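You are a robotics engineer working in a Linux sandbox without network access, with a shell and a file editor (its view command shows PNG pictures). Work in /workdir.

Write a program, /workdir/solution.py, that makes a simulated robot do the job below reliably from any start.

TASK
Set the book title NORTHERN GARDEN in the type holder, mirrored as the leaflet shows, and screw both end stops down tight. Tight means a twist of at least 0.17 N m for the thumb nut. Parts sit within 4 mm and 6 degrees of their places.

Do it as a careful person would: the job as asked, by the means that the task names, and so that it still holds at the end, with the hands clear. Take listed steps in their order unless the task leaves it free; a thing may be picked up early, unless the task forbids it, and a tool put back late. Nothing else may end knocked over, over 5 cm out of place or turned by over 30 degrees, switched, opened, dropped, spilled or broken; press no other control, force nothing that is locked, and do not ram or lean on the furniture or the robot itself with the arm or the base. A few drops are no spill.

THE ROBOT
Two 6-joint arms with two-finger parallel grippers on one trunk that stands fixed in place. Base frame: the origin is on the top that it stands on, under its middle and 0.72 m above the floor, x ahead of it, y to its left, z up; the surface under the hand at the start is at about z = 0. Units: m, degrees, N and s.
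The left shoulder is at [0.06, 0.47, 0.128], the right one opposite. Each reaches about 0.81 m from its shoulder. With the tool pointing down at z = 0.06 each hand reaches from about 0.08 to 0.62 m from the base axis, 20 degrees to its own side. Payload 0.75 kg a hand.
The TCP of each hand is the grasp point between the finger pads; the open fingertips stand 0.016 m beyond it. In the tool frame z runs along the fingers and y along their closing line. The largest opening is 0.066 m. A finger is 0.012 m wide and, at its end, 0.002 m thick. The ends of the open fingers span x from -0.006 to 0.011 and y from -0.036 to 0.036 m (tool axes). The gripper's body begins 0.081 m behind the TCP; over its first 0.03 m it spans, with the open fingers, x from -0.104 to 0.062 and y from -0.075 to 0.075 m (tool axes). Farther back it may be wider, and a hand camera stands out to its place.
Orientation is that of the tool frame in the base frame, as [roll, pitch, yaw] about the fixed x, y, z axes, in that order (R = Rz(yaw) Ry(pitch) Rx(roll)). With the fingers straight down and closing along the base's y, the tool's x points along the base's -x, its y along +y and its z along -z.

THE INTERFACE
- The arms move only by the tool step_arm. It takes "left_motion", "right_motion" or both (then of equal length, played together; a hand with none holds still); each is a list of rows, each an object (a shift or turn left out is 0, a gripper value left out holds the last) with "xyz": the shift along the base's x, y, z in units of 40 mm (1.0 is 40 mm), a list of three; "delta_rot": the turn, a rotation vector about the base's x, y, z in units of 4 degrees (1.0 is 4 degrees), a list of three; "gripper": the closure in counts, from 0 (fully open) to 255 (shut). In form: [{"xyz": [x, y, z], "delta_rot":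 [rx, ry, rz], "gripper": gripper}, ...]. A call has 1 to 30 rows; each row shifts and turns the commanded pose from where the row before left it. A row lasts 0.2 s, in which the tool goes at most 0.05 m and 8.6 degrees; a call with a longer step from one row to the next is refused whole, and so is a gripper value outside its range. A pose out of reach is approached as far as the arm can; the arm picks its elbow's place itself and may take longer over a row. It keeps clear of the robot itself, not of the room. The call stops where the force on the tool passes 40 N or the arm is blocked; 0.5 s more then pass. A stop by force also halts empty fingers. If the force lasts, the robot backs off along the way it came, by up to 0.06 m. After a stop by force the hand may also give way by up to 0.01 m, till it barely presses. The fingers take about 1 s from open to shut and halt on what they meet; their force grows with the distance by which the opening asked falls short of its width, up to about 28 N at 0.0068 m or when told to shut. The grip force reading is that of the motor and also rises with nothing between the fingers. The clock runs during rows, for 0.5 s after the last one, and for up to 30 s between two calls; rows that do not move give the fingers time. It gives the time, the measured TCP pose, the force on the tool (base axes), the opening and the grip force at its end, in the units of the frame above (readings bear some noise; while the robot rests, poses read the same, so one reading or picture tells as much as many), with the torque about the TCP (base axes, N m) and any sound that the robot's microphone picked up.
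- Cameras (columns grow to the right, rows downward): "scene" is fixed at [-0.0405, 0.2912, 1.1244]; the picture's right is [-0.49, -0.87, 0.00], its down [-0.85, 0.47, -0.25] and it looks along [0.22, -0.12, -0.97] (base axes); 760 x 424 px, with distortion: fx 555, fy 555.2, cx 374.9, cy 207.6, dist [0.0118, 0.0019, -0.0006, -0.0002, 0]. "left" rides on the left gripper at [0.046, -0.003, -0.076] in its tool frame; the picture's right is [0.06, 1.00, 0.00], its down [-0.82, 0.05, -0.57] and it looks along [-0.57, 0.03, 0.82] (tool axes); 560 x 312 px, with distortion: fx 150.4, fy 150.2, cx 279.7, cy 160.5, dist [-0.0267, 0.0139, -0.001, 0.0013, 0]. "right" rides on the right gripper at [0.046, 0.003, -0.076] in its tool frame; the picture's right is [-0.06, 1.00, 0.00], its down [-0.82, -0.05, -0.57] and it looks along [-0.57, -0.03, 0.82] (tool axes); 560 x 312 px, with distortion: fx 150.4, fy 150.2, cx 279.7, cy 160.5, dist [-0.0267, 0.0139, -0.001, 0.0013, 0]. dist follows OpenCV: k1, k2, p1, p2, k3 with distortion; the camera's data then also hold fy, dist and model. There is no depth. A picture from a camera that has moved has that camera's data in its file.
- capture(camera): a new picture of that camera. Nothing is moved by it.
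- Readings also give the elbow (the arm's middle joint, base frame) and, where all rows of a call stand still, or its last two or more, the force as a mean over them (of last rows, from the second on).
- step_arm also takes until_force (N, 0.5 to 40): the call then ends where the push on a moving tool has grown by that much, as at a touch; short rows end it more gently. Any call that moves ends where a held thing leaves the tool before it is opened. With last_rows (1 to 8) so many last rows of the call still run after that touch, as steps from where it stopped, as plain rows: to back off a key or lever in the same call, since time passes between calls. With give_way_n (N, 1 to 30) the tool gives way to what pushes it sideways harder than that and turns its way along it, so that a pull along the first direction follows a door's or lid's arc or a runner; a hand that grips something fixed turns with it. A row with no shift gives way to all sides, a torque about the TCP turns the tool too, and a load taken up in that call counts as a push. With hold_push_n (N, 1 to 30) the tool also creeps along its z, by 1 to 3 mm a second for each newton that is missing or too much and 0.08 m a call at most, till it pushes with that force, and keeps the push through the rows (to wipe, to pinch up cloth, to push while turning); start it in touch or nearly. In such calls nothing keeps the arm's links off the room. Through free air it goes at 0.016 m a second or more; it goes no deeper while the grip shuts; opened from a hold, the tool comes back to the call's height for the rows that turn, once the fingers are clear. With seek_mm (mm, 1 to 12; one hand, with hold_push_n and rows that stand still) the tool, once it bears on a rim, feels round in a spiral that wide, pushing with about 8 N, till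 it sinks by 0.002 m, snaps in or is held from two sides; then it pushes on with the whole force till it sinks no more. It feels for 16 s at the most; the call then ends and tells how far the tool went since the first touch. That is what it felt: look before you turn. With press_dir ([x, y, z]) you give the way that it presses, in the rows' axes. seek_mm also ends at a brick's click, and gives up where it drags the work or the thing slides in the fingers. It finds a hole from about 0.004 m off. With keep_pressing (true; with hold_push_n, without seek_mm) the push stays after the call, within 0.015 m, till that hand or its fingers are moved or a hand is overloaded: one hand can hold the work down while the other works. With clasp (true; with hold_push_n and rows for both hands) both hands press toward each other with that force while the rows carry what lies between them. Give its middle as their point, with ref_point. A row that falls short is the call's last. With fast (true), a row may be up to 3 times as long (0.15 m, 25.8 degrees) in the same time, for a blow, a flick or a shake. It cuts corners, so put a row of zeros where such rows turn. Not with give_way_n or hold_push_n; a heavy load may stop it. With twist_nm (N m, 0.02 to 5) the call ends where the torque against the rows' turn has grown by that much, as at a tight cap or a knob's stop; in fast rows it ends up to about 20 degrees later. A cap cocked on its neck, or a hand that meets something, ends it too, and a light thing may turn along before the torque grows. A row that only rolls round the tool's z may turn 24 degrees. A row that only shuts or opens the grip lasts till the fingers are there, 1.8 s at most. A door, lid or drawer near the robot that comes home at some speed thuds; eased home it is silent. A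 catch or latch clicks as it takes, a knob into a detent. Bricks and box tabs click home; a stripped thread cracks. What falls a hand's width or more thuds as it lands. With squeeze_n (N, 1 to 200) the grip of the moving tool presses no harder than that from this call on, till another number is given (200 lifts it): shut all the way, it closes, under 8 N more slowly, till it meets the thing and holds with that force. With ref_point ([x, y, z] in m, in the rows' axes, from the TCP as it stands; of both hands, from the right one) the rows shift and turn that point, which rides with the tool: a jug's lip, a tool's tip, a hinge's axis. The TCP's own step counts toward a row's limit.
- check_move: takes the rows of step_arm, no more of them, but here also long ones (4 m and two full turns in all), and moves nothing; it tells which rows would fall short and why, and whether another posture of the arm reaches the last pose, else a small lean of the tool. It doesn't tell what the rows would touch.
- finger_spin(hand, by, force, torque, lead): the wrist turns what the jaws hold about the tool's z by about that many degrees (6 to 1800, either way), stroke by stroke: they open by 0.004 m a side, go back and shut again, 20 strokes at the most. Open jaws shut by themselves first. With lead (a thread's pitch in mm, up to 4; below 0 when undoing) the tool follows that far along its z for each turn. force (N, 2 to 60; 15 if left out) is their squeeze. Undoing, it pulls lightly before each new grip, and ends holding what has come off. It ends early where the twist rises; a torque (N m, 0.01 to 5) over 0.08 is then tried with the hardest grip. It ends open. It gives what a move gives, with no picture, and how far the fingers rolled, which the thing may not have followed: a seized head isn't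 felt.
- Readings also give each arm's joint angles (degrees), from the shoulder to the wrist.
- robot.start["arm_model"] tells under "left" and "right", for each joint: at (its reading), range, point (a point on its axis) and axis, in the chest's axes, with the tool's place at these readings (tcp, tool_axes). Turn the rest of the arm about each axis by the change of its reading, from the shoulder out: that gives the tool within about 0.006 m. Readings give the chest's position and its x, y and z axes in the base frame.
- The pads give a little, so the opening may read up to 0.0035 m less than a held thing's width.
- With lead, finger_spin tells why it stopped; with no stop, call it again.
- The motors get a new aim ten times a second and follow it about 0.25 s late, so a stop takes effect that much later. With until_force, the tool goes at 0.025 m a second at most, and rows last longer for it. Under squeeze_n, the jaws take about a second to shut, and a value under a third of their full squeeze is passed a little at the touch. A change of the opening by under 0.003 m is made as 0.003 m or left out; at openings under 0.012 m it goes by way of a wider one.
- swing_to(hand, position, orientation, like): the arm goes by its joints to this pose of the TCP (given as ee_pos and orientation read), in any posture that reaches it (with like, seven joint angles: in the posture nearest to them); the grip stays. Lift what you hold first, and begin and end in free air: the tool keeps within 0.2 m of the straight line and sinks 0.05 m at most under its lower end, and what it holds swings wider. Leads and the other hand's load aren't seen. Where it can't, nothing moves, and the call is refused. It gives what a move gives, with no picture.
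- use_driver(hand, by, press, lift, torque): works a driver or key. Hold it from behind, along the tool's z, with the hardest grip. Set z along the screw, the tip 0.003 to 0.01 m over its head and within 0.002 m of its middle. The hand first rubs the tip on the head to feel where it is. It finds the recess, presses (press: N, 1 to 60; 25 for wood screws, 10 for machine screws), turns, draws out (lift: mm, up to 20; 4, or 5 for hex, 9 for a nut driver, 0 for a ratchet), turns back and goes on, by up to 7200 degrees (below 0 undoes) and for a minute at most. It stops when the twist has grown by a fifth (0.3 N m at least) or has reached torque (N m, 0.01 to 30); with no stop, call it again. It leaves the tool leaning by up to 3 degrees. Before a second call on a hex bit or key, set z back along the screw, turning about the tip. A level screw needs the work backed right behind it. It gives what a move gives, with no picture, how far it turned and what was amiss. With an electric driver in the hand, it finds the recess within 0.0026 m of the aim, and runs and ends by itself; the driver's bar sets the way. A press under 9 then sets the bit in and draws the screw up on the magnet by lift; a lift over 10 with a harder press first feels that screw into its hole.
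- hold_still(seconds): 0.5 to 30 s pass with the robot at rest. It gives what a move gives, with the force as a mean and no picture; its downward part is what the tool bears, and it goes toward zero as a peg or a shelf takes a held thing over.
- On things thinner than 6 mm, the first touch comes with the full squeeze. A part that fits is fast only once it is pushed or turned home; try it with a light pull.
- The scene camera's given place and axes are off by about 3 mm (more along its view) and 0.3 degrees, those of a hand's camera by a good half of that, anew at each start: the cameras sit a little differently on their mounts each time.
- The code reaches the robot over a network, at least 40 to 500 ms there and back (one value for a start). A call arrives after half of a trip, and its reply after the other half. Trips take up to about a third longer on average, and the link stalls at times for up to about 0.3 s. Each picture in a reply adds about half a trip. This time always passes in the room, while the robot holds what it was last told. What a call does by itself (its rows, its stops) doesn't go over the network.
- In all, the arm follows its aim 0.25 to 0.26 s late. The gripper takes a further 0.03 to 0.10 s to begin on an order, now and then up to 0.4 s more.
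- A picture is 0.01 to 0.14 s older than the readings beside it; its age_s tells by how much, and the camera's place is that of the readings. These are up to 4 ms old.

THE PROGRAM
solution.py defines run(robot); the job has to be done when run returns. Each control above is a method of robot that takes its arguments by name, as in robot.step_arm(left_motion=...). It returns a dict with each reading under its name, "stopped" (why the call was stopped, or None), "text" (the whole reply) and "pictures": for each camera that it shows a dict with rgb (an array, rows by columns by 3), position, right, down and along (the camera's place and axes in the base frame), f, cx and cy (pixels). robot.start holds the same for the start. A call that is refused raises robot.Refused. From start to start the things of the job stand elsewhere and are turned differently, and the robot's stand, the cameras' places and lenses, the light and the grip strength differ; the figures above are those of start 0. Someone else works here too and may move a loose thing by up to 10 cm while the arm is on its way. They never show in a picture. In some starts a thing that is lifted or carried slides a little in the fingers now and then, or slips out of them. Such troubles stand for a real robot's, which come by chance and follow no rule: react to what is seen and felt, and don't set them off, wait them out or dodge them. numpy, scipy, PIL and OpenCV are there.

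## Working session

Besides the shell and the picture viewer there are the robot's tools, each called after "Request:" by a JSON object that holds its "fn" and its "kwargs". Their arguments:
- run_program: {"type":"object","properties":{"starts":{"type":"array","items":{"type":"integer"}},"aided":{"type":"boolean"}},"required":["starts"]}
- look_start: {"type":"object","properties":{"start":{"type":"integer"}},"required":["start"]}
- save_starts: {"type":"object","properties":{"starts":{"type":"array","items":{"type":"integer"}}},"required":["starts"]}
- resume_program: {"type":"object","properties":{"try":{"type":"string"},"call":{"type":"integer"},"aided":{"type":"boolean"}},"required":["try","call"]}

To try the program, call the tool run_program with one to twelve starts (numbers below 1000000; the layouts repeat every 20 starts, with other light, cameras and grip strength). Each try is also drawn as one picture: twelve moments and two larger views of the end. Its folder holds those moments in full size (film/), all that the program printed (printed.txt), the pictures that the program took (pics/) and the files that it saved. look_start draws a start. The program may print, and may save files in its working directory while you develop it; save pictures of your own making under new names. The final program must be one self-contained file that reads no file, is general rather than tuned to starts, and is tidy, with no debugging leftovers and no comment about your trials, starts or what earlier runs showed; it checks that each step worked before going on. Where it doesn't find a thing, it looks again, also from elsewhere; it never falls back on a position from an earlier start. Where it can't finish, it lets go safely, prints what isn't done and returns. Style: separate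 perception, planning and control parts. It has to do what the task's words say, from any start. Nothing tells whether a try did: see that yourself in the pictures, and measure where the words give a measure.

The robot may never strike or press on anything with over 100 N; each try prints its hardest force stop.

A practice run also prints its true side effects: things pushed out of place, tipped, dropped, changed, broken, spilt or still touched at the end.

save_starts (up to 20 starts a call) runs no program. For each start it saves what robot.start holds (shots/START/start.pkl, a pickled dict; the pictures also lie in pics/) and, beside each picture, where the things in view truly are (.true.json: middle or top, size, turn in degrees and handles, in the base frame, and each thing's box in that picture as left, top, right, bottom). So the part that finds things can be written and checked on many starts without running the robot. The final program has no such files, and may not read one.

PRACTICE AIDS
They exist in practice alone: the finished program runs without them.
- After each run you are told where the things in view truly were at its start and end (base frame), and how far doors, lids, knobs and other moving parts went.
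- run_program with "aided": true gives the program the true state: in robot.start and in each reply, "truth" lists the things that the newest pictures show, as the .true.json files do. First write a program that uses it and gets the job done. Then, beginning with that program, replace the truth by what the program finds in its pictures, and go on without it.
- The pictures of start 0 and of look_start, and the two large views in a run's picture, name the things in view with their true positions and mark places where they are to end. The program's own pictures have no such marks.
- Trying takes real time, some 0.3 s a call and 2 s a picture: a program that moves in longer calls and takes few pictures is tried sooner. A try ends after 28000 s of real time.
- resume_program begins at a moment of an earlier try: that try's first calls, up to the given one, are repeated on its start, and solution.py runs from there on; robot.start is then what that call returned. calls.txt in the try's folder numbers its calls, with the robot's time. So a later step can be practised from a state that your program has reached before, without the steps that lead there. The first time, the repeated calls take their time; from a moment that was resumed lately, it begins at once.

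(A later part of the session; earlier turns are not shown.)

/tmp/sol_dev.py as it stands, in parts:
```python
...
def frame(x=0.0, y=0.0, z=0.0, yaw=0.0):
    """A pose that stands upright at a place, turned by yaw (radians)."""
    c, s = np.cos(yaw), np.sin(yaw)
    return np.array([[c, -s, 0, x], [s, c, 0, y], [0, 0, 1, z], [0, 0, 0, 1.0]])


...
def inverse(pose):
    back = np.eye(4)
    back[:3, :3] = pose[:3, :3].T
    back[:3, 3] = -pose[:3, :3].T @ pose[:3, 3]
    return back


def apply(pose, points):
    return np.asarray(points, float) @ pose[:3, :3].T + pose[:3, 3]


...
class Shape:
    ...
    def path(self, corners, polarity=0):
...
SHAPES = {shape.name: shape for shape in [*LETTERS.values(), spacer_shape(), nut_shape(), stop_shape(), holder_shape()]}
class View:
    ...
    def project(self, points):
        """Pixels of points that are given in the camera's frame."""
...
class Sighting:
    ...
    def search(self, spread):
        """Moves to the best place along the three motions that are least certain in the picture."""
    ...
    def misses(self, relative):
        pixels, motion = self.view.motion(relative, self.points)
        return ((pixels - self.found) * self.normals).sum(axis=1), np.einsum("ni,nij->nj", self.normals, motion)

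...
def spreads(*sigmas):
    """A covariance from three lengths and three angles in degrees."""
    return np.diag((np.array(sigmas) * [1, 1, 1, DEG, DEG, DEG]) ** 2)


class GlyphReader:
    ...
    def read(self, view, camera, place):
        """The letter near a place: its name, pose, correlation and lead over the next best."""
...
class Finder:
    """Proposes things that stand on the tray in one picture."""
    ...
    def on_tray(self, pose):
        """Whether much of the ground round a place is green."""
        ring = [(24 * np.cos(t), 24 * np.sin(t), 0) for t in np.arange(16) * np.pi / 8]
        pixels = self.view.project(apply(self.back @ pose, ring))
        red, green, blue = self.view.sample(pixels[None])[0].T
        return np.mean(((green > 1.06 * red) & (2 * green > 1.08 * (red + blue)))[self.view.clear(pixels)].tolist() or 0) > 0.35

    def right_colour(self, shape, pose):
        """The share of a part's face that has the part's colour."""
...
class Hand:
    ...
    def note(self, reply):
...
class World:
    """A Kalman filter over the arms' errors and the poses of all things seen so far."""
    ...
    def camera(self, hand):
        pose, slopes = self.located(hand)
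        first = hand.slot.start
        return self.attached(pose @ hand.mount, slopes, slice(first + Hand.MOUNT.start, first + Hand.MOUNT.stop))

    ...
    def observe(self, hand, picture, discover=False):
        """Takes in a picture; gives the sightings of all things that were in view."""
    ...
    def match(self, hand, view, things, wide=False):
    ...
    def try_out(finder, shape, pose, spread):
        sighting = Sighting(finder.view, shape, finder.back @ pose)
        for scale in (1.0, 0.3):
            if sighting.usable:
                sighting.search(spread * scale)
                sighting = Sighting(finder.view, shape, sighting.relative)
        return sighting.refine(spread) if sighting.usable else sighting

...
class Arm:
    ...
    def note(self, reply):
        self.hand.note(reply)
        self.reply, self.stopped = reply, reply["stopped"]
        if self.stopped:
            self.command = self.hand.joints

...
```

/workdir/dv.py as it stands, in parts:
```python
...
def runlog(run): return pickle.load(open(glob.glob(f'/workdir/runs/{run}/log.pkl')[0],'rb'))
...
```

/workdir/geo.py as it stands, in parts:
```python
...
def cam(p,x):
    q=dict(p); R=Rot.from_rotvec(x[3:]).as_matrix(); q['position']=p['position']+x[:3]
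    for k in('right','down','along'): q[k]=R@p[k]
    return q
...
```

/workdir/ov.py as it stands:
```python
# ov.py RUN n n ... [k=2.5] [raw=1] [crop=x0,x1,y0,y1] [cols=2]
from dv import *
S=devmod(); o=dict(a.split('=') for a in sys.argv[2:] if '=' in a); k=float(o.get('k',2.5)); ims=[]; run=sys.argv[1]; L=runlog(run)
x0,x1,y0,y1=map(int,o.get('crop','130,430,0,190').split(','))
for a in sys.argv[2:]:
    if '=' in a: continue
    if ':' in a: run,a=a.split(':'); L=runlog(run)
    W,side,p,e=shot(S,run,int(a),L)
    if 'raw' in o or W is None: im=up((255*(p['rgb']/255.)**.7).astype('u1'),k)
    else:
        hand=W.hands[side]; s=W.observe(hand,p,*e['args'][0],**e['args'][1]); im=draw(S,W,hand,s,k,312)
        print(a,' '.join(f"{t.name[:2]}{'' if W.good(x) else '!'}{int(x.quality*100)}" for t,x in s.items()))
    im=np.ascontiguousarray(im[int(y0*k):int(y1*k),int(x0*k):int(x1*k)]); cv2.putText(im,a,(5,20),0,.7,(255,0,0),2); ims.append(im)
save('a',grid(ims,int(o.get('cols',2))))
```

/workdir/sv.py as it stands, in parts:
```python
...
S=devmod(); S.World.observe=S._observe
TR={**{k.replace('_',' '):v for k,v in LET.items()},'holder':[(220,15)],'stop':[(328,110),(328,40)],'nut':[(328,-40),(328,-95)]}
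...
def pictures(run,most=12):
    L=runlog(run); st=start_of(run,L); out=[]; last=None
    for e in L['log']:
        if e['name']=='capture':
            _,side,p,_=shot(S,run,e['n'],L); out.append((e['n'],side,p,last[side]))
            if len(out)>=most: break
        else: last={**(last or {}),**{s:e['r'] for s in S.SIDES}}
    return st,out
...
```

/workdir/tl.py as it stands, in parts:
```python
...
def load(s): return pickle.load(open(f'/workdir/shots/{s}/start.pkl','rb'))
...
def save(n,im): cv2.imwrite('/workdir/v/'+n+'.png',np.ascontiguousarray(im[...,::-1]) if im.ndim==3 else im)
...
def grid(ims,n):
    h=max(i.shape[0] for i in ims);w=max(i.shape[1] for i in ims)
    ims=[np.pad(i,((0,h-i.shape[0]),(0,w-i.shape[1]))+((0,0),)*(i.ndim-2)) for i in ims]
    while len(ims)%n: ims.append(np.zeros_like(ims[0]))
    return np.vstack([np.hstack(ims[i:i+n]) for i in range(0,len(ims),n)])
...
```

```bash
cd /workdir && export OMP_NUM_THREADS=1 OPENBLAS_NUM_THREADS=1; time python sv.py '017*' '013*'; python - <<'E'
from dv import *
L=runlog('017_start0')
for e in L['log']:
    if 370<=e['n']<=392 and e['name']!='capture':
        r=e['r']; print(e['n'],len(e['kw'].get('left_motion',[])),r['left_ee_pos'],r['left_orientation'],r['left_ft_force'],r['stopped'], np.sum([x.get('xyz',[0,0,0]) for x in e['kw']['left_motion']],0)*40)
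E
```

```text
017_start0 15s scale 1.000 err 1.4 yaw 2.2 missing [] extra []
017_start1 15s scale 0.978 err 13.7 yaw 1.9 missing [] extra [('nut', array([326., -79.])), ('D', array([ 238., -154.]))]
017_start13 12s scale 0.999 err 0.8 yaw 2.0 missing [('E', (305, 250)), (' ', (240, 200)), (' ', (175, 300)), ('C', (175, 250))] extra [('P', array([293., 249.]))]
017_start4 13s scale 1.001 err 0.7 yaw 2.1 missing [(' ', (240, 200)), (' ', (175, 300))] extra []
017_start5 12s scale 1.002 err 0.6 yaw 1.9 missing [(' ', (240, 200))] extra []
017_start6 10s scale 1.001 err 0.4 yaw 1.4 missing [(' ', (240, 200)), (' ', (175, 300))] extra []
017_start7 12s scale 1.000 err 2.2 yaw 2.1 missing [(' ', (240, 200)), (' ', (175, 300))] extra []
017_start8 11s scale 0.998 err 2.3 yaw 1.6 missing [('N', (175, 200)), ('R', (240, 300)), ('E', (305, 250)), (' ', (240, 200)), (' ', (175, 300)), ('B', (240, 250)), ('C', (175, 250))] extra []
013_start1 12s scale 1.004 err 0.7 yaw 1.3 missing [(' ', (240, 200))] extra []
013_start2 13s scale 1.000 err 2.2 yaw 2.0 missing [(' ', (240, 200)), (' ', (175, 300))] extra []
013_start3 11s scale 0.999 err 0.7 yaw 1.9 missing [(' ', (240, 200)), (' ', (175, 300))] extra []
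370 3 [0.2425, 0.1989, 0.0355] [-179.8, -0.6, 93.4] [0.0, -0.4, 5.5] None [0. 0. 0.]
371 17 [0.2073, -0.0341, 0.1172] [172.1, 0.2, 93.5] [-0.9, 8.4, -0.9] None [ -40.02 -248.62   62.99]
373 4 [0.2072, -0.0347, 0.117] [172.1, 0.2, 93.5] [-2.2, 4.7, -1.1] None [ -5.41 -15.38 -17.24]
374 4 [0.2072, -0.0347, 0.117] [172.1, 0.2, 93.5] [-0.4, 4.2, -1.0] None [ -5.26 -15.15 -26.77]
375 4 [0.2071, -0.0348, 0.117] [172.1, 0.2, 93.5] [-0.4, 4.0, -0.1] None [ -5.26 -15.15 -26.78]
376 4 [0.2071, -0.0348, 0.117] [172.1, 0.2, 93.5] [-1.3, 4.8, -0.5] None [ -5.16 -15.06 -26.77]
377 4 [0.2071, -0.0348, 0.1169] [172.1, 0.2, 93.5] [-0.4, 3.6, -0.5] None [ -5.16 -15.06 -26.77]
378 4 [0.2071, -0.0349, 0.1169] [172.1, 0.2, 93.5] [-0.9, 2.6, -1.1] None [ -5.16 -15.06 -26.67]
379 12 [0.207, -0.0349, 0.1169] [172.1, 0.2, 93.5] [-1.1, 5.2, -1.0] None [ -4.3  -17.47 -41.34]
381 4 [0.207, -0.035, 0.1168] [172.1, 0.2, 93.5] [-1.0, 5.0, -0.8] None [ -4.64 -10.89 -35.72]
382 4 [0.207, -0.0351, 0.1168] [172.1, 0.2, 93.5] [-1.5, 5.4, -0.9] None [ -5.42 -14.35 -43.67]
383 4 [0.207, -0.0351, 0.1168] [172.1, 0.2, 93.5] [-0.3, 5.3, -0.9] None [ -5.42 -14.25 -43.67]
384 4 [0.207, -0.0352, 0.1168] [172.1, 0.2, 93.5] [-0.7, 4.3, -0.3] None [ -5.42 -14.25 -43.67]
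385 4 [0.2069, -0.0352, 0.1167] [172.1, 0.2, 93.5] [-0.5, 4.1, -1.1] None [ -5.41 -14.16 -43.66]
386 4 [0.207, -0.0355, 0.1165] [172.1, 0.2, 93.5] [-1.4, 4.9, -0.9] None [ -5.31 -14.16 -43.56]
387 4 [0.207, -0.0355, 0.1164] [172.1, 0.2, 93.5] [-0.5, 3.2, -0.9] None [ -5.39 -13.89 -43.33]
388 4 [0.207, -0.0355, 0.1164] [172.1, 0.2, 93.5] [-1.7, 2.7, -0.7] None [ -5.39 -13.89 -43.23]
389 30 [0.2058, -0.0376, 0.1039] [173.9, -0.6, 93.8] [-2.0, 8.7, -2.3] None [ -5.85 -13.47 -52.42]
390 7 [0.2104, -0.0386, 0.1005] [179.7, -1.1, 93.7] [-2.5, 8.4, -2.4] None [ 3.8   0.12 -2.93]
391 10 [0.2175, -0.0254, 0.0945] [-179.2, -1.5, 93.7] [2.0, -8.6, 1.1] None [ 5.78 13.76  7.76]
392 10 [0.2046, -0.0486, 0.098] [-173.1, -1.5, 93.3] [-2.6, 8.8, -1.4] None [-12.17 -25.03  -9.93]
real	1m13.381s
user	2m14.739s
sys	0m1.463s
```

```bash
cd /workdir && export OMP_NUM_THREADS=1 OPENBLAS_NUM_THREADS=1; python - <<'E'
from dv import *
L=runlog('017_start0')
for e in L['log']:
    if e['n'] in (371,373,389,390,392): print(e['n'],e['r']['text'],'\n')
import collections,re
c=collections.Counter()
for run in glob.glob('runs/01[3-7]*/log.pkl'):
    L=pickle.load(open(run,'rb'))
    for e in L['log']:
        if e['name']!='capture':
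            for l in e['r']['text'].split('\n'):
                if not re.match(r'(time|left_|right_|chest)',l): c[re.sub(r'[-\d.]+','#',l)[:230]]+=1
for k,v in c.most_common(30): print(v,k)
E
```

```text
371 time: 652.5
left_ee_pos: [0.2073, -0.0341, 0.1172]
left_orientation: [172.1, 0.2, 93.5]
left_ft_force: [-0.9, 8.4, -0.9]
left_ft_torque: [-0.13, 0.03, -0.02]
left_grip_width: 0.02
left_finger_force: 28.4
left_joint angles: [76.7, 34.8, 0.0, 60.0, -7.8, 83.7, -9.1]
left_elbow: [0.111, 0.2559, 0.3403]
left hand out of reach, approached as far as the arm can: row 13 (row 13: the arm would meet the robot's body; short by 0.016 m and 1.0 degrees)
right_ee_pos: [0.242, -0.3325, 0.196]
right_orientation: [-179.7, -0.4, -178.7]
right_ft_force: [2.4, 1.9, 0.0]
right_ft_torque: [0.03, -0.07, 0.04]
right_grip_width: 0.0312
right_finger_force: 0.1
right_joint angles: [37.1, -24.2, 0.0, 120.0, 0.0, 84.7, 35.7]
right_elbow: [0.0052, -0.5112, 0.426]
left joints allow a turn about the tool's z of: [160.0, -180.0]
chest position: [0.0001, -0.0001, 0.1279]
chest axes: [[1.0, 0.0, 0.0], [0.0, 1.0, 0.0], [0.0, 0.0, 1.0]] 

373 time: 653.7
left_ee_pos: [0.2072, -0.0347, 0.117]
left_orientation: [172.1, 0.2, 93.5]
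left_ft_force: [-2.2, 4.7, -1.1]
left_ft_torque: [-0.07, -0.02, 0.0]
left_grip_width: 0.02
left_finger_force: 28.2
left_joint angles: [76.7, 35.0, 0.0, 59.8, -7.8, 83.7, -9.1]
left_elbow: [0.1111, 0.255, 0.34]
left hand out of reach, approached as far as the arm can: row 1 (row 1: the arm would meet the robot's body; short by 0.024 m and 2.0 degrees)
right_ee_pos: [0.2419, -0.3326, 0.196]
right_orientation: [-179.7, -0.4, -178.7]
right_ft_force: [1.3, 1.6, -0.3]
right_ft_torque: [0.01, -0.05, -0.01]
right_grip_width: 0.0312
right_finger_force: 0.0
right_joint angles: [37.1, -24.2, 0.0, 120.0, 0.0, 84.7, 35.7]
right_elbow: [0.0052, -0.5112, 0.426]
left joints allow a turn about the tool's z of: [160.0, -180.0]
chest position: [0.0001, -0.0001, 0.1279]
chest axes: [[1.0, 0.0, 0.0], [0.0, 1.0, 0.0], [0.0, 0.0, 1.0]] 

389 time: 671.9
left_ee_pos: [0.2058, -0.0376, 0.1039]
left_orientation: [173.9, -0.6, 93.8]
left_ft_force: [-2.0, 8.7, -2.3]
left_ft_torque: [-0.13, -0.06, 0.01]
left_grip_width: 0.02
left_finger_force: 27.8
left_joint angles: [76.3, 36.9, 0.0, 58.8, -6.2, 84.0, -9.3]
left_elbow: [0.114, 0.2491, 0.332]
right_ee_pos: [0.2415, -0.3331, 0.1965]
right_orientation: [-179.8, -0.3, -178.7]
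right_ft_force: [0.8, 0.7, -0.5]
right_ft_torque: [0.01, 0.01, 0.01]
right_grip_width: 0.0312
right_finger_force: 0.0
right_joint angles: [37.1, -24.4, 0.0, 120.1, 0.0, 84.8, 35.7]
right_elbow: [0.004, -0.512, 0.4261]
left joints allow a turn about the tool's z of: [160.0, -180.0]
chest position: [0.0001, -0.0001, 0.1279]
chest axes: [[1.0, 0.0, 0.0], [0.0, 1.0, 0.0], [0.0, 0.0, 1.0]] 

390 time: 673.9
left_ee_pos: [0.2104, -0.0386, 0.1005]
left_orientation: [179.7, -1.1, 93.7]
left_ft_force: [-2.5, 8.4, -2.4]
left_mean force: [-2.79, 8.51, -1.87]
left_ft_torque: [-0.12, -0.09, 0.02]
left_grip_width: 0.02
left_finger_force: 27.6
left_joint angles: [73.7, 38.9, 0.0, 55.6, -0.5, 86.5, -12.6]
left_elbow: [0.1259, 0.2452, 0.324]
right_ee_pos: [0.2414, -0.3331, 0.1966]
right_orientation: [-179.8, -0.3, -178.7]
right_ft_force: [1.3, 0.6, -0.4]
right_mean force: [1.0, 1.04, -0.29]
right_ft_torque: [0.05, 0.0, -0.02]
right_grip_width: 0.0312
right_finger_force: 0.1
right_joint angles: [37.0, -24.4, 0.0, 120.1, 0.0, 84.8, 35.7]
right_elbow: [0.004, -0.512, 0.4261]
left joints allow a turn about the tool's z of: [160.0, -180.0]
chest position: [0.0001, -0.0001, 0.1279]
chest axes: [[1.0, 0.0, 0.0], [0.0, 1.0, 0.0], [0.0, 0.0, 1.0]] 

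392 time: 679.1
left_ee_pos: [0.2046, -0.0486, 0.098]
left_orientation: [-173.1, -1.5, 93.3]
left_ft_force: [-2.6, 8.8, -1.4]
left_mean force: [-2.99, 9.53, -1.94]
left_ft_torque: [-0.15, -0.07, 0.0]
left_grip_width: 0.02
left_finger_force: 28.6
left_joint angles: [72.1, 43.3, 0.0, 48.4, 6.3, 91.5, -14.6]
left_elbow: [0.1372, 0.2329, 0.305]
right_ee_pos: [0.2414, -0.3332, 0.1967]
right_orientation: [-179.8, -0.2, -178.7]
right_ft_force: [1.3, 0.7, -0.2]
right_mean force: [0.69, 0.65, -0.27]
right_ft_torque: [0.01, 0.0, -0.01]
right_grip_width: 0.0312
right_finger_force: 0.1
right_joint angles: [37.0, -24.5, 0.0, 120.1, 0.0, 84.8, 35.7]
right_elbow: [0.004, -0.512, 0.4261]
left joints allow a turn about the tool's z of: [160.0, -190.0]
chest position: [0.0001, -0.0001, 0.1279]
chest axes: [[1.0, 0.0, 0.0], [0.0, 1.0, 0.0], [0.0, 0.0, 1.0]] 

1177 right joints allow a turn about the tool's z of: [#, #]
681 left joints allow a turn about the tool's z of: [#, #]
44 right hand out of reach, approached as far as the arm can: row # (row #: the arm would meet the robot's body; short by # m and # degrees)
34 left hand out of reach, approached as far as the arm can: row # (row #: the arm would meet the robot's body; short by # m and # degrees)
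6 fingers rolled: #
6 strokes: #
6 stops so far: #, the hardest at # N
3 stopped: the jaws are shut, and hold nothing
1 stopped in row # (right hand): the torque grew by the amount asked; the commanded pose is now the measured one
1 stopped: the grip shut on nothing
1 stopped in row # (right hand): the held thing left the tool; the commanded pose is now the measured one
1 stopped in row # (right hand): the force on the tool passed its limit at # N (the readings are from after the stop); the commanded pose is now the measured one
```

```bash
cd /workdir && export OMP_NUM_THREADS=1 OPENBLAS_NUM_THREADS=1; python - <<'E'
from dv import *
import re
for run in sorted(glob.glob('runs/01[3-7]*/log.pkl')):
    L=pickle.load(open(run,'rb')); last=None
    for e in L['log']:
        if e['name']!='capture':
            m=re.search(r'(left|right) hand out of reach.*',e['r']['text'])
            if m:
                s=m.group(1); r=e['r']; o='right' if s=='left' else 'left'
                if last!=e['n']-1: print(run[5:16],e['n'],s,r[s+'_ee_pos'],r[s+'_orientation'],r[s+'_joint angles'],'other',r[o+'_ee_pos'],m.group(0)[57:].replace("the arm would meet the robot's body",''))
                last=e['n']
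E
cat start0/pics/000_scene.json | head -40
```

```text
017_start0/ 260 right [0.2044, 0.0192, 0.0856] [-172.1, -0.6, -88.3] [76.6, 32.5, 0.0, 70.2, -8.0, 76.0, -13.4] other [0.2451, 0.3356, 0.202] : row 1 (row 1: ; short by 0.012 m and 2.0 degrees)
017_start0/ 266 right [0.2031, 0.0188, 0.0847] [-172.2, -0.7, -88.2] [76.7, 32.4, 0.0, 70.4, -8.0, 75.9, -13.3] other [0.2448, 0.3358, 0.2022] : row 2 (row 2: ; short by 0.005 m and 1.0 degrees)
017_start0/ 288 right [0.2016, 0.0009, 0.0888] [-171.8, -1.5, -89.1] [76.6, 29.2, 0.0, 75.2, -8.6, 75.3, -12.3] other [0.2443, 0.3363, 0.2034] : row 1 (row 1: ; short by 0.004 m and 0.0 degrees)
017_start0/ 291 right [0.2014, -0.0007, 0.0818] [-171.8, -1.6, -89.2] [76.6, 29.3, 0.0, 76.4, -8.7, 74.1, -12.0] other [0.2443, 0.3363, 0.2034] : row 1 (row 1: ; short by 0.008 m and 0.0 degrees)
017_start0/ 316 left [0.2043, -0.0143, 0.1138] [171.7, 0.5, 93.8] [76.6, 30.0, 0.0, 69.0, -8.3, 79.3, -8.2] other [0.2478, -0.3333, 0.1993]  row 12 (row 12: ; short by 0.005 m and 0.0 degrees)
017_start0/ 318 left [0.2044, -0.0151, 0.1138] [171.6, 0.6, 93.8] [76.6, 30.2, 0.0, 68.6, -8.3, 79.4, -8.1] other [0.2477, -0.3333, 0.1993]  row 1 (row 1: ; short by 0.015 m and 1.0 degrees)
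017_start0/ 326 left [0.2044, -0.015, 0.1114] [171.5, 0.1, 93.8] [76.7, 30.5, 0.0, 68.5, -8.5, 79.5, -8.1] other [0.2476, -0.3335, 0.1996]  row 1 (row 1: ; short by 0.029 m and 1.0 degrees)
017_start0/ 336 left [0.2054, -0.0151, 0.086] [171.3, -0.6, 93.9] [76.8, 32.2, 0.0, 70.7, -9.0, 76.5, -7.4] other [0.2472, -0.3336, 0.1997]  row 1 (row 1: ; short by 0.019 m and 8.0 degrees)
017_start0/ 371 left [0.2073, -0.0341, 0.1172] [172.1, 0.2, 93.5] [76.7, 34.8, 0.0, 60.0, -7.8, 83.7, -9.1] other [0.242, -0.3325, 0.196]  row 13 (row 13: ; short by 0.016 m and 1.0 degrees)
017_start0/ 373 left [0.2072, -0.0347, 0.117] [172.1, 0.2, 93.5] [76.7, 35.0, 0.0, 59.8, -7.8, 83.7, -9.1] other [0.2419, -0.3326, 0.196]  row 1 (row 1: ; short by 0.024 m and 2.0 degrees)
017_start0/ 381 left [0.207, -0.035, 0.1168] [172.1, 0.2, 93.5] [76.7, 35.1, 0.0, 59.7, -7.8, 83.8, -9.1] other [0.2417, -0.3328, 0.1962]  row 1 (row 1: ; short by 0.038 m and 2.0 degrees)
017_start5/ 236 right [0.2074, 0.0087, 0.1132] [-170.7, -2.4, -89.7] [76.7, 30.6, 0.0, 68.2, -9.7, 81.5, -12.3] other [0.2383, 0.3243, 0.2017] : row 11 (row 11: ; short by 0.006 m and 0.0 degrees)
017_start5/ 238 right [0.2077, 0.0093, 0.1134] [-170.6, -2.4, -89.8] [76.7, 30.7, 0.0, 67.9, -9.8, 81.6, -12.3] other [0.2383, 0.3244, 0.2017] : row 1 (row 1: ; short by 0.018 m and 1.0 degrees)
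017_start5/ 246 right [0.2075, 0.0102, 0.1132] [-170.6, -2.4, -89.7] [76.8, 30.9, 0.0, 67.8, -9.8, 81.6, -12.3] other [0.2381, 0.3247, 0.202] : row 1 (row 1: ; short by 0.031 m and 1.0 degrees)
017_start5/ 276 right [0.2081, -0.0048, 0.0965] [-170.2, -2.7, -90.0] [76.4, 28.7, 0.0, 74.8, -10.4, 77.1, -11.4] other [0.2376, 0.3253, 0.2035] : row 1 (row 1: ; short by 0.004 m and 1.0 degrees)
017_start5/ 279 right [0.2075, -0.0048, 0.0932] [-170.1, -3.1, -90.0] [76.7, 29.1, 0.0, 74.7, -10.7, 77.2, -11.2] other [0.2376, 0.3253, 0.2036] : row 1 (row 1: ; short by 0.003 m and 1.0 degrees)
017_start5/ 282 right [0.2075, -0.0049, 0.0923] [-170.1, -3.2, -90.0] [76.7, 29.2, 0.0, 74.8, -10.7, 77.1, -11.1] other [0.2376, 0.3253, 0.2036] : row 2 (row 2: ; short by 0.006 m and 0.0 degrees)
017_start5/ 284 right [0.2074, -0.0051, 0.0919] [-170.1, -3.2, -90.0] [76.7, 29.2, 0.0, 74.8, -10.7, 77.1, -11.1] other [0.2376, 0.3254, 0.2036] : row 1 (row 1: ; short by 0.015 m and 1.0 degrees)
{"position": [-0.0405, 0.2912, 1.1244], "right": [-0.4874, -0.8732, 0.0], "down": [-0.8454, 0.4718, -0.2505], "along": [0.2187, -0.1221, -0.9681], "f": 555.0, "cx": 374.9, "cy": 207.6, "fy": 555.2, "dist": [0.0118, 0.0019, -0.0006, -0.0002, 0], "model": "radial", "age_s": 0.055}
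```

View /workdir/start0/pics/000_scene.png

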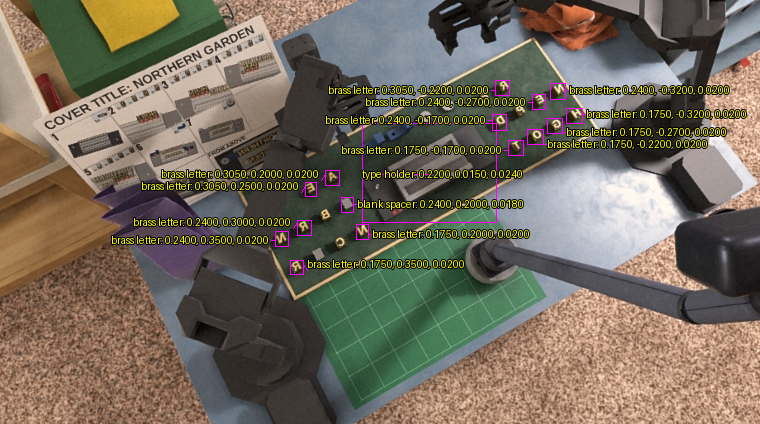

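```bash
cd /workdir && export OMP_NUM_THREADS=1 OPENBLAS_NUM_THREADS=1; cat > sp.py <<'E'
# crops of given nominal places in survey pictures, with the verdicts of discovery
from sv import *
def fitmap(W):
    P=[];Q=[]
    for n,ps in TR.items():
        for q in ps:
            c=[t for t in W.things if t.name==n and np.linalg.norm(W.pose(t)[:2,3]-q)<22]
            if c: P.append(W.pose(c[0])[:2,3]);Q.append(q)
    P,Q=np.array(P)@[1,1j],np.array(Q)@[1,1j]; return np.polyfit(Q,P,1)
def crops(run,items):
    st,P=pictures(run,6); W=S.World(st); ims=[]
    for n,side,p,r in P:
        hand=W.hands[side]; hand.note(r); s=W.observe(hand,p,discover=True); c=fitmap(W); cam=W.camera(hand)[0]; F=S.Finder(W.view,cam,W.reader)
        for name,q in items:
            z=np.polyval(c,q[0]+1j*q[1]); sh=S.SHAPES[name]; pose=S.frame(z.real,z.imag,8,np.angle(c[0]))
            sg=W.try_out(F,sh,pose,S.spreads(1,1,1,1,1,3))
            if not sg.usable or not sg.plain: continue
            pose=cam@sg.relative; u=W.view.project(S.apply(sg.relative,[(0,0,sh.height-5)]))[0].astype(int)
            im=cv2.copyMakeBorder((255*(W.view.rgb/255.)**.7).astype('u1'),30,30,30,30,0)[u[1]:u[1]+60,u[0]:u[0]+60]; im=up(im,3)
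            col=F.right_colour(sh,pose) if hasattr(sh,'face') else 0
            cv2.putText(im,f'{run[9:]} q{sg.quality:.2f} c{col:.2f} t{int(F.on_tray(pose))}',(2,12),0,.42,(255,255,0)); cv2.putText(im,f'g{sg.grain:.2f} s{sg.share:.2f}',(2,172),0,.42,(255,255,0)); ims.append(im)
    return ims
ims=[]
for run in sys.argv[2:]: ims+=crops(run,eval(sys.argv[1]))[:8]
save('a',grid(ims,8))
E
python sp.py "[(' ',(240,200)),(' ',(175,300))]" 017_start0 017_start4 017_start5 017_start6 017_start7 017_start8 017_start13 013_start2 013_start3
```

```text
Traceback (most recent call last):
  File "/workdir/sp.py", line 24, in <module>
    for run in sys.argv[2:]: ims+=crops(run,eval(sys.argv[1]))[:8]
                                  ~~~~~^^^^^^^^^^^^^^^^^^^^^^^
  File "/workdir/sp.py", line 13, in crops
    hand=W.hands[side]; hand.note(r); s=W.observe(hand,p,discover=True); c=fitmap(W); cam=W.camera(hand)[0]; F=S.Finder(W.view,cam,W.reader)
                                                                           ~~~~~~^^^
  File "/workdir/sp.py", line 9, in fitmap
    P,Q=np.array(P)@[1,1j],np.array(Q)@[1,1j]; return np.polyfit(Q,P,1)
        ~~~~~~~~~~~^~~~~~~
ValueError: matmul: Input operand 1 has a mismatch in its core dimension 0, with gufunc signature (n?,k),(k,m?)->(n?,m?) (size 2 is different from 0)
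```

View /workdir/v/a.png

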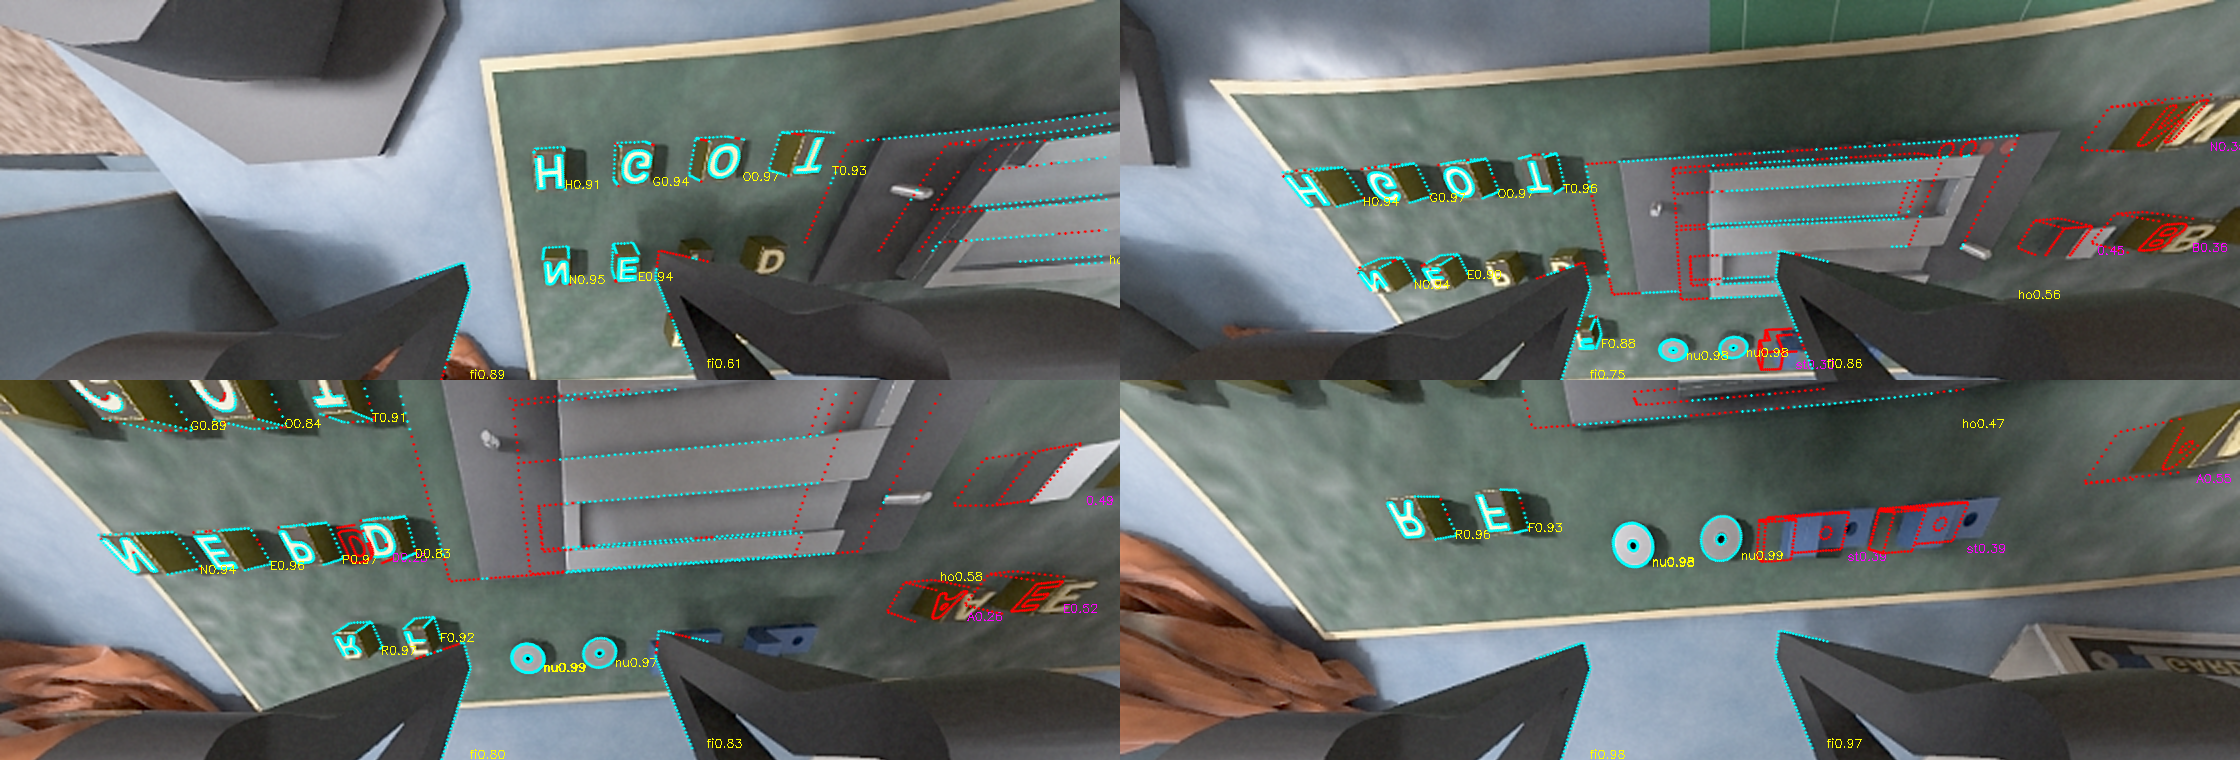

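```bash
cd /workdir && export OMP_NUM_THREADS=1 OPENBLAS_NUM_THREADS=1; sed -i 's|    P,Q=np.array(P)@\[1,1j\],np.array(Q)@\[1,1j\]; return np.polyfit(Q,P,1)|    if len(P)<2: return np.array([1,0j])\n&|' sp.py; python sp.py "[(' ',(240,200)),(' ',(175,300))]" 017_start0 017_start4 017_start5 017_start6 017_start7 017_start8 017_start13 013_start2 013_start3
```

```text
(no output)
```

View /workdir/v/a.png

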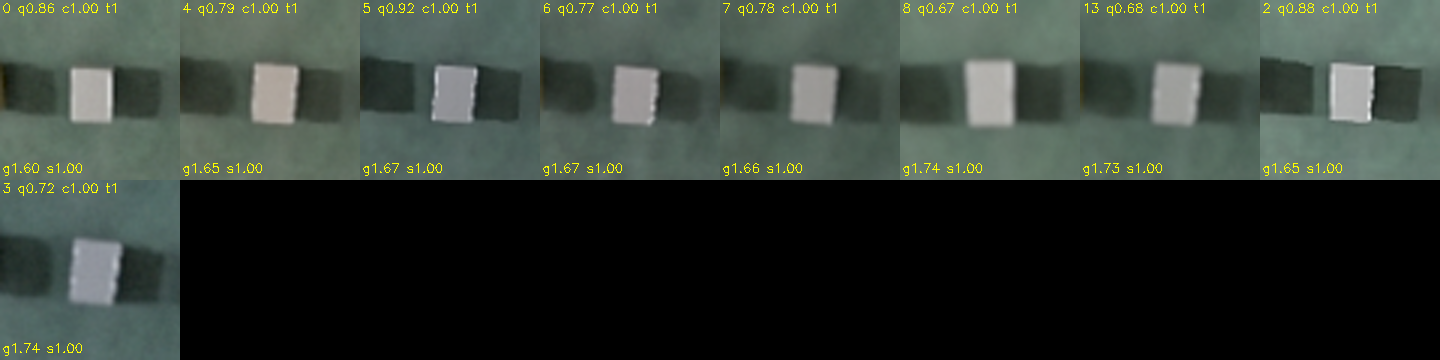

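```bash
cd /workdir && export OMP_NUM_THREADS=1 OPENBLAS_NUM_THREADS=1; cat > /tmp/sp2.py <<'E'
import sys; sys.path.insert(0,'/workdir')
from sv import *
exec(open('/workdir/sp.py').read().split('def crops')[0])
for run in ['017_start0','017_start8','013_start3','017_start7']:
    st,P=pictures(run,6); W=S.World(st)
    for n,side,p,r in P:
        hand=W.hands[side]; hand.note(r); s=W.observe(hand,p,discover=True); c=fitmap(W); cam=W.camera(hand)[0]; F=S.Finder(W.view,cam,W.reader)
        for q in TR[' ']:
            z=np.polyval(c,q[0]+1j*q[1]); sh=S.SHAPES[' ']; pose=S.frame(z.real,z.imag,8,np.angle(c[0]))
            sg=W.try_out(F,sh,pose,S.spreads(1,1,1,1,1,3))
            if not sg.usable or sg.share<.9: continue
            m=sg.misses(sg.relative)[0]; T=sg.telling; o=''
            for k,v in((0,10.5),(0,-10.5),(1,8.15),(1,-8.15)):
                i=T&(abs(sg.points[:,k]-v)<.01); o+=f' | {m[i].mean():.2f}±{m[i].std():.2f} f{sg.fits[i].mean():.2f}'
            print(run,n,q,f'q{sg.quality:.2f} g{sg.grain:.2f}',S.inverse(sg.relative)[:3,3].round(),o)
E
python /tmp/sp2.py
```

```text
017_start0 5 (240, 200) q0.96 g1.90 [-17.  72. 226.]  | -0.09±0.05 f0.98 | -0.20±0.11 f0.93 | -0.13±0.09 f0.96 | -0.11±0.06 f0.97
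017_start0 7 (175, 300) q0.86 g1.60 [-45.  10. 216.]  | -0.04±0.03 f1.00 | -0.05±0.07 f0.99 | -0.10±0.07 f0.98 | -0.62±0.12 f0.55
017_start0 9 (175, 300) q0.95 g3.39 [ -40. -233.  229.]  | -0.14±0.08 f0.96 | -0.29±0.16 f0.85 | -0.07±0.06 f0.99 | -0.11±0.08 f0.97
017_start0 11 (240, 200) q0.96 g2.42 [ -18. -144.  226.]  | -0.03±0.14 f0.97 | -0.07±0.16 f0.96 | -0.11±0.11 f0.96 | -0.14±0.11 f0.95
017_start8 5 (240, 200) q0.47 g1.98 [-11.  84. 214.]  | 0.14±0.25 f0.87 | -0.27±0.57 f0.67 | 0.07±0.88 f0.10 | -0.55±0.75 f0.45
017_start8 7 (175, 300) q0.67 g1.74 [-14.   3. 221.]  | -0.17±0.07 f0.95 | -0.25±0.08 f0.90 | -0.02±0.11 f0.98 | -1.59±0.08 f0.02
017_start8 9 (175, 300) q0.88 g3.45 [ -15. -226.  231.]  | -0.53±0.25 f0.63 | -0.22±0.24 f0.86 | -0.15±0.08 f0.96 | -0.20±0.08 f0.93
017_start8 11 (240, 200) q0.83 g2.46 [ -13. -142.  224.]  | -0.45±0.19 f0.72 | -0.17±0.09 f0.94 | -0.33±0.23 f0.80 | -0.30±0.15 f0.85
013_start3 5 (240, 200) q0.93 g1.92 [ -5.  66. 216.]  | -0.06±0.07 f0.99 | -0.05±0.11 f0.98 | -0.27±0.13 f0.87 | -0.21±0.12 f0.91
013_start3 7 (175, 300) q0.72 g1.74 [-13.  -9. 222.]  | 0.01±0.08 f0.99 | -0.10±0.07 f0.98 | -0.54±1.21 f0.10 | -0.04±0.11 f0.98
013_start3 9 (175, 300) q0.91 g3.57 [ -15. -238.  228.]  | -0.47±0.27 f0.69 | -0.23±0.24 f0.87 | -0.08±0.08 f0.98 | -0.14±0.06 f0.97
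013_start3 11 (240, 200) q0.90 g2.54 [  -9. -147.  225.]  | -0.27±0.10 f0.88 | -0.15±0.11 f0.95 | -0.17±0.10 f0.94 | -0.30±0.19 f0.84
017_start7 5 (240, 200) q0.93 g1.91 [-14.  66. 226.]  | -0.12±0.12 f0.96 | -0.18±0.10 f0.94 | -0.16±0.08 f0.95 | -0.21±0.17 f0.90
017_start7 7 (175, 300) q0.78 g1.66 [-33.   1. 220.]  | -0.08±0.08 f0.98 | -0.08±0.08 f0.98 | -0.86±0.13 f0.32 | -0.13±0.08 f0.96
017_start7 9 (175, 300) q0.90 g3.53 [ -20. -233.  237.]  | -0.39±0.12 f0.78 | -0.31±0.21 f0.81 | -0.09±0.05 f0.98 | -0.19±0.11 f0.93
017_start7 11 (240, 200) q0.93 g2.42 [ -13. -139.  227.]  | -0.18±0.12 f0.93 | -0.14±0.04 f0.97 | -0.16±0.10 f0.94 | -0.26±0.15 f0.88
```

```bash
cd /workdir && export OMP_NUM_THREADS=1 OPENBLAS_NUM_THREADS=1; grep -h -B1 -m1 "shifted" runs/017_start6/trace.txt runs/017_start7/trace.txt runs/017_start13/trace.txt; for s in 0 4 5 6 7 8 13; do echo start $s; grep "look" runs/017_start$s/trace.txt | awk '{print $4}' | tr '\n' ' ' | cut -c1-600; echo; done
```

```text
[258]   look ho0.76 N0.57 [ 4.5 -0.1 31. ]
[258] TROUBLE sort 2 of the near row a part has shifted in the fingers
--
[212]   look N0.55 ho0.77 [ 1.3  0.1 31.1]
[212] TROUBLE sort 8 of the far row a part has shifted in the fingers
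--
[145]   look R0.51 ho0.65 [ 1.4 -0.2 30.2]
[145] TROUBLE sort 7 of the far row a part has shifted in the fingers
start 0
N0.79 N0.78 N0.81 N0.79 O0.91 O0.91 O0.83 O0.88 R0.79 R0.74 R0.89 T0.86 T0.82 T0.77 T0.82 H0.76 H0.78 H0.81 E0.93 E0.93 E0.89 E0.91 R0.84 R0.69 R0.81 N0.89 N0.80 N0.84 0.85 0.66 0.82 N0.77 N0.59 N0.61 ho0.81 ho0.83 ho0.71 D0.80 D0.82 D0.78 D0.85 R0.88 R0.88 R0.88 R0.86 ho0.90 ho0.90 ho0.83 ho0.75 G0.94 G0.94 G0.94 0.78 0.69 0.91 0.98 st0.82 st0.87 st0.87 st0.75 st0.78 st0.80 st0.81 st0.87 st0.71 

start 4
N0.78 N0.75 N0.79 O0.93 O0.94 O0.93 R0.70 R0.76 R0.89 T0.76 T0.76 T0.81 H0.75 H0.74 H0.72 E0.88 E0.89 E0.88 ho0.79 ho0.79 ho0.73 ho0.81 ho0.79 ho0.73 

start 5
N0.85 N0.86 N0.83 N0.85 O0.95 O0.95 O0.94 R0.78 R0.77 R0.83 T0.92 T0.91 T0.88 H0.76 H0.79 H0.71 E0.91 E0.91 E0.85 E0.90 ho0.80 ho0.78 ho0.74 ho0.81 ho0.82 ho0.75 0.93 0.64 0.86 N0.84 N0.71 N0.67 ho0.80 ho0.77 ho0.75 D0.78 D0.80 D0.74 D0.83 R0.91 R0.92 R0.92 R0.93 ho0.88 ho0.81 ho0.79 G0.95 G0.95 G0.92 

start 6
N0.85 N0.86 N0.85 O0.93 O0.94 O0.86 O0.93 R0.65 R0.61 R0.68 T0.94 T0.92 T0.92 T0.94 H0.81 H0.82 H0.73 E0.92 E0.92 E0.92 ho0.78 ho0.73 ho0.74 ho0.80 ho0.78 ho0.68 0.94 0.93 0.90 N0.76 N0.57 N0.59 N0.56 N0.58 N0.57 

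start 7
N0.85 N0.85 N0.84 N0.85 O0.91 O0.90 O0.84 O0.91 ho0.74 ho0.73 ho0.71 T0.88 T0.88 T0.81 T0.88 H0.78 H0.81 H0.85 E0.90 E0.92 E0.91 R0.93 R0.93 R0.93 ho0.77 ho0.77 ho0.77 ho0.77 ho0.76 ho0.77 

start 8
N0.83 N0.85 N0.83 O0.94 O0.93 O0.91 R0.65 R0.69 R0.69 T0.95 T0.91 T0.91 H0.79 H0.76 H0.67 E0.89 E0.90 E0.89 R0.92 R0.90 R0.90 R0.92 ho0.73 ho0.76 ho0.65 

start 13
N0.77 N0.78 N0.76 O0.92 O0.93 O0.91 R0.67 R0.60 R0.66 T0.83 T0.83 T0.90 H0.73 H0.71 H0.64 E0.85 E0.84 E0.83 ho0.68 ho0.65 ho0.68 ho0.67 ho0.68 
```

```bash
cd /workdir && export OMP_NUM_THREADS=1 OPENBLAS_NUM_THREADS=1; python ov.py 017_start6 258 017_start7:212 017_start13:145 k=5 crop=220,340,70,180 cols=3; cp v/a.png v/b.png;  python ov.py 017_start6 258 017_start7:212 017_start13:145 k=5 crop=220,340,70,180 cols=3 raw=1; python -c "
import cv2,numpy as np
cv2.imwrite('v/a.png',np.vstack([cv2.imread('v/a.png'),cv2.imread('v/b.png')]))"
```

```text
258 R92 N87 ho76 N!57 st76 st80  80
212 R86 N!55 ho77 T84 st83 R87 E84 O82 H82
145 R!50 ho65 R79 st73 N90 E84 T82 O72 H76
```

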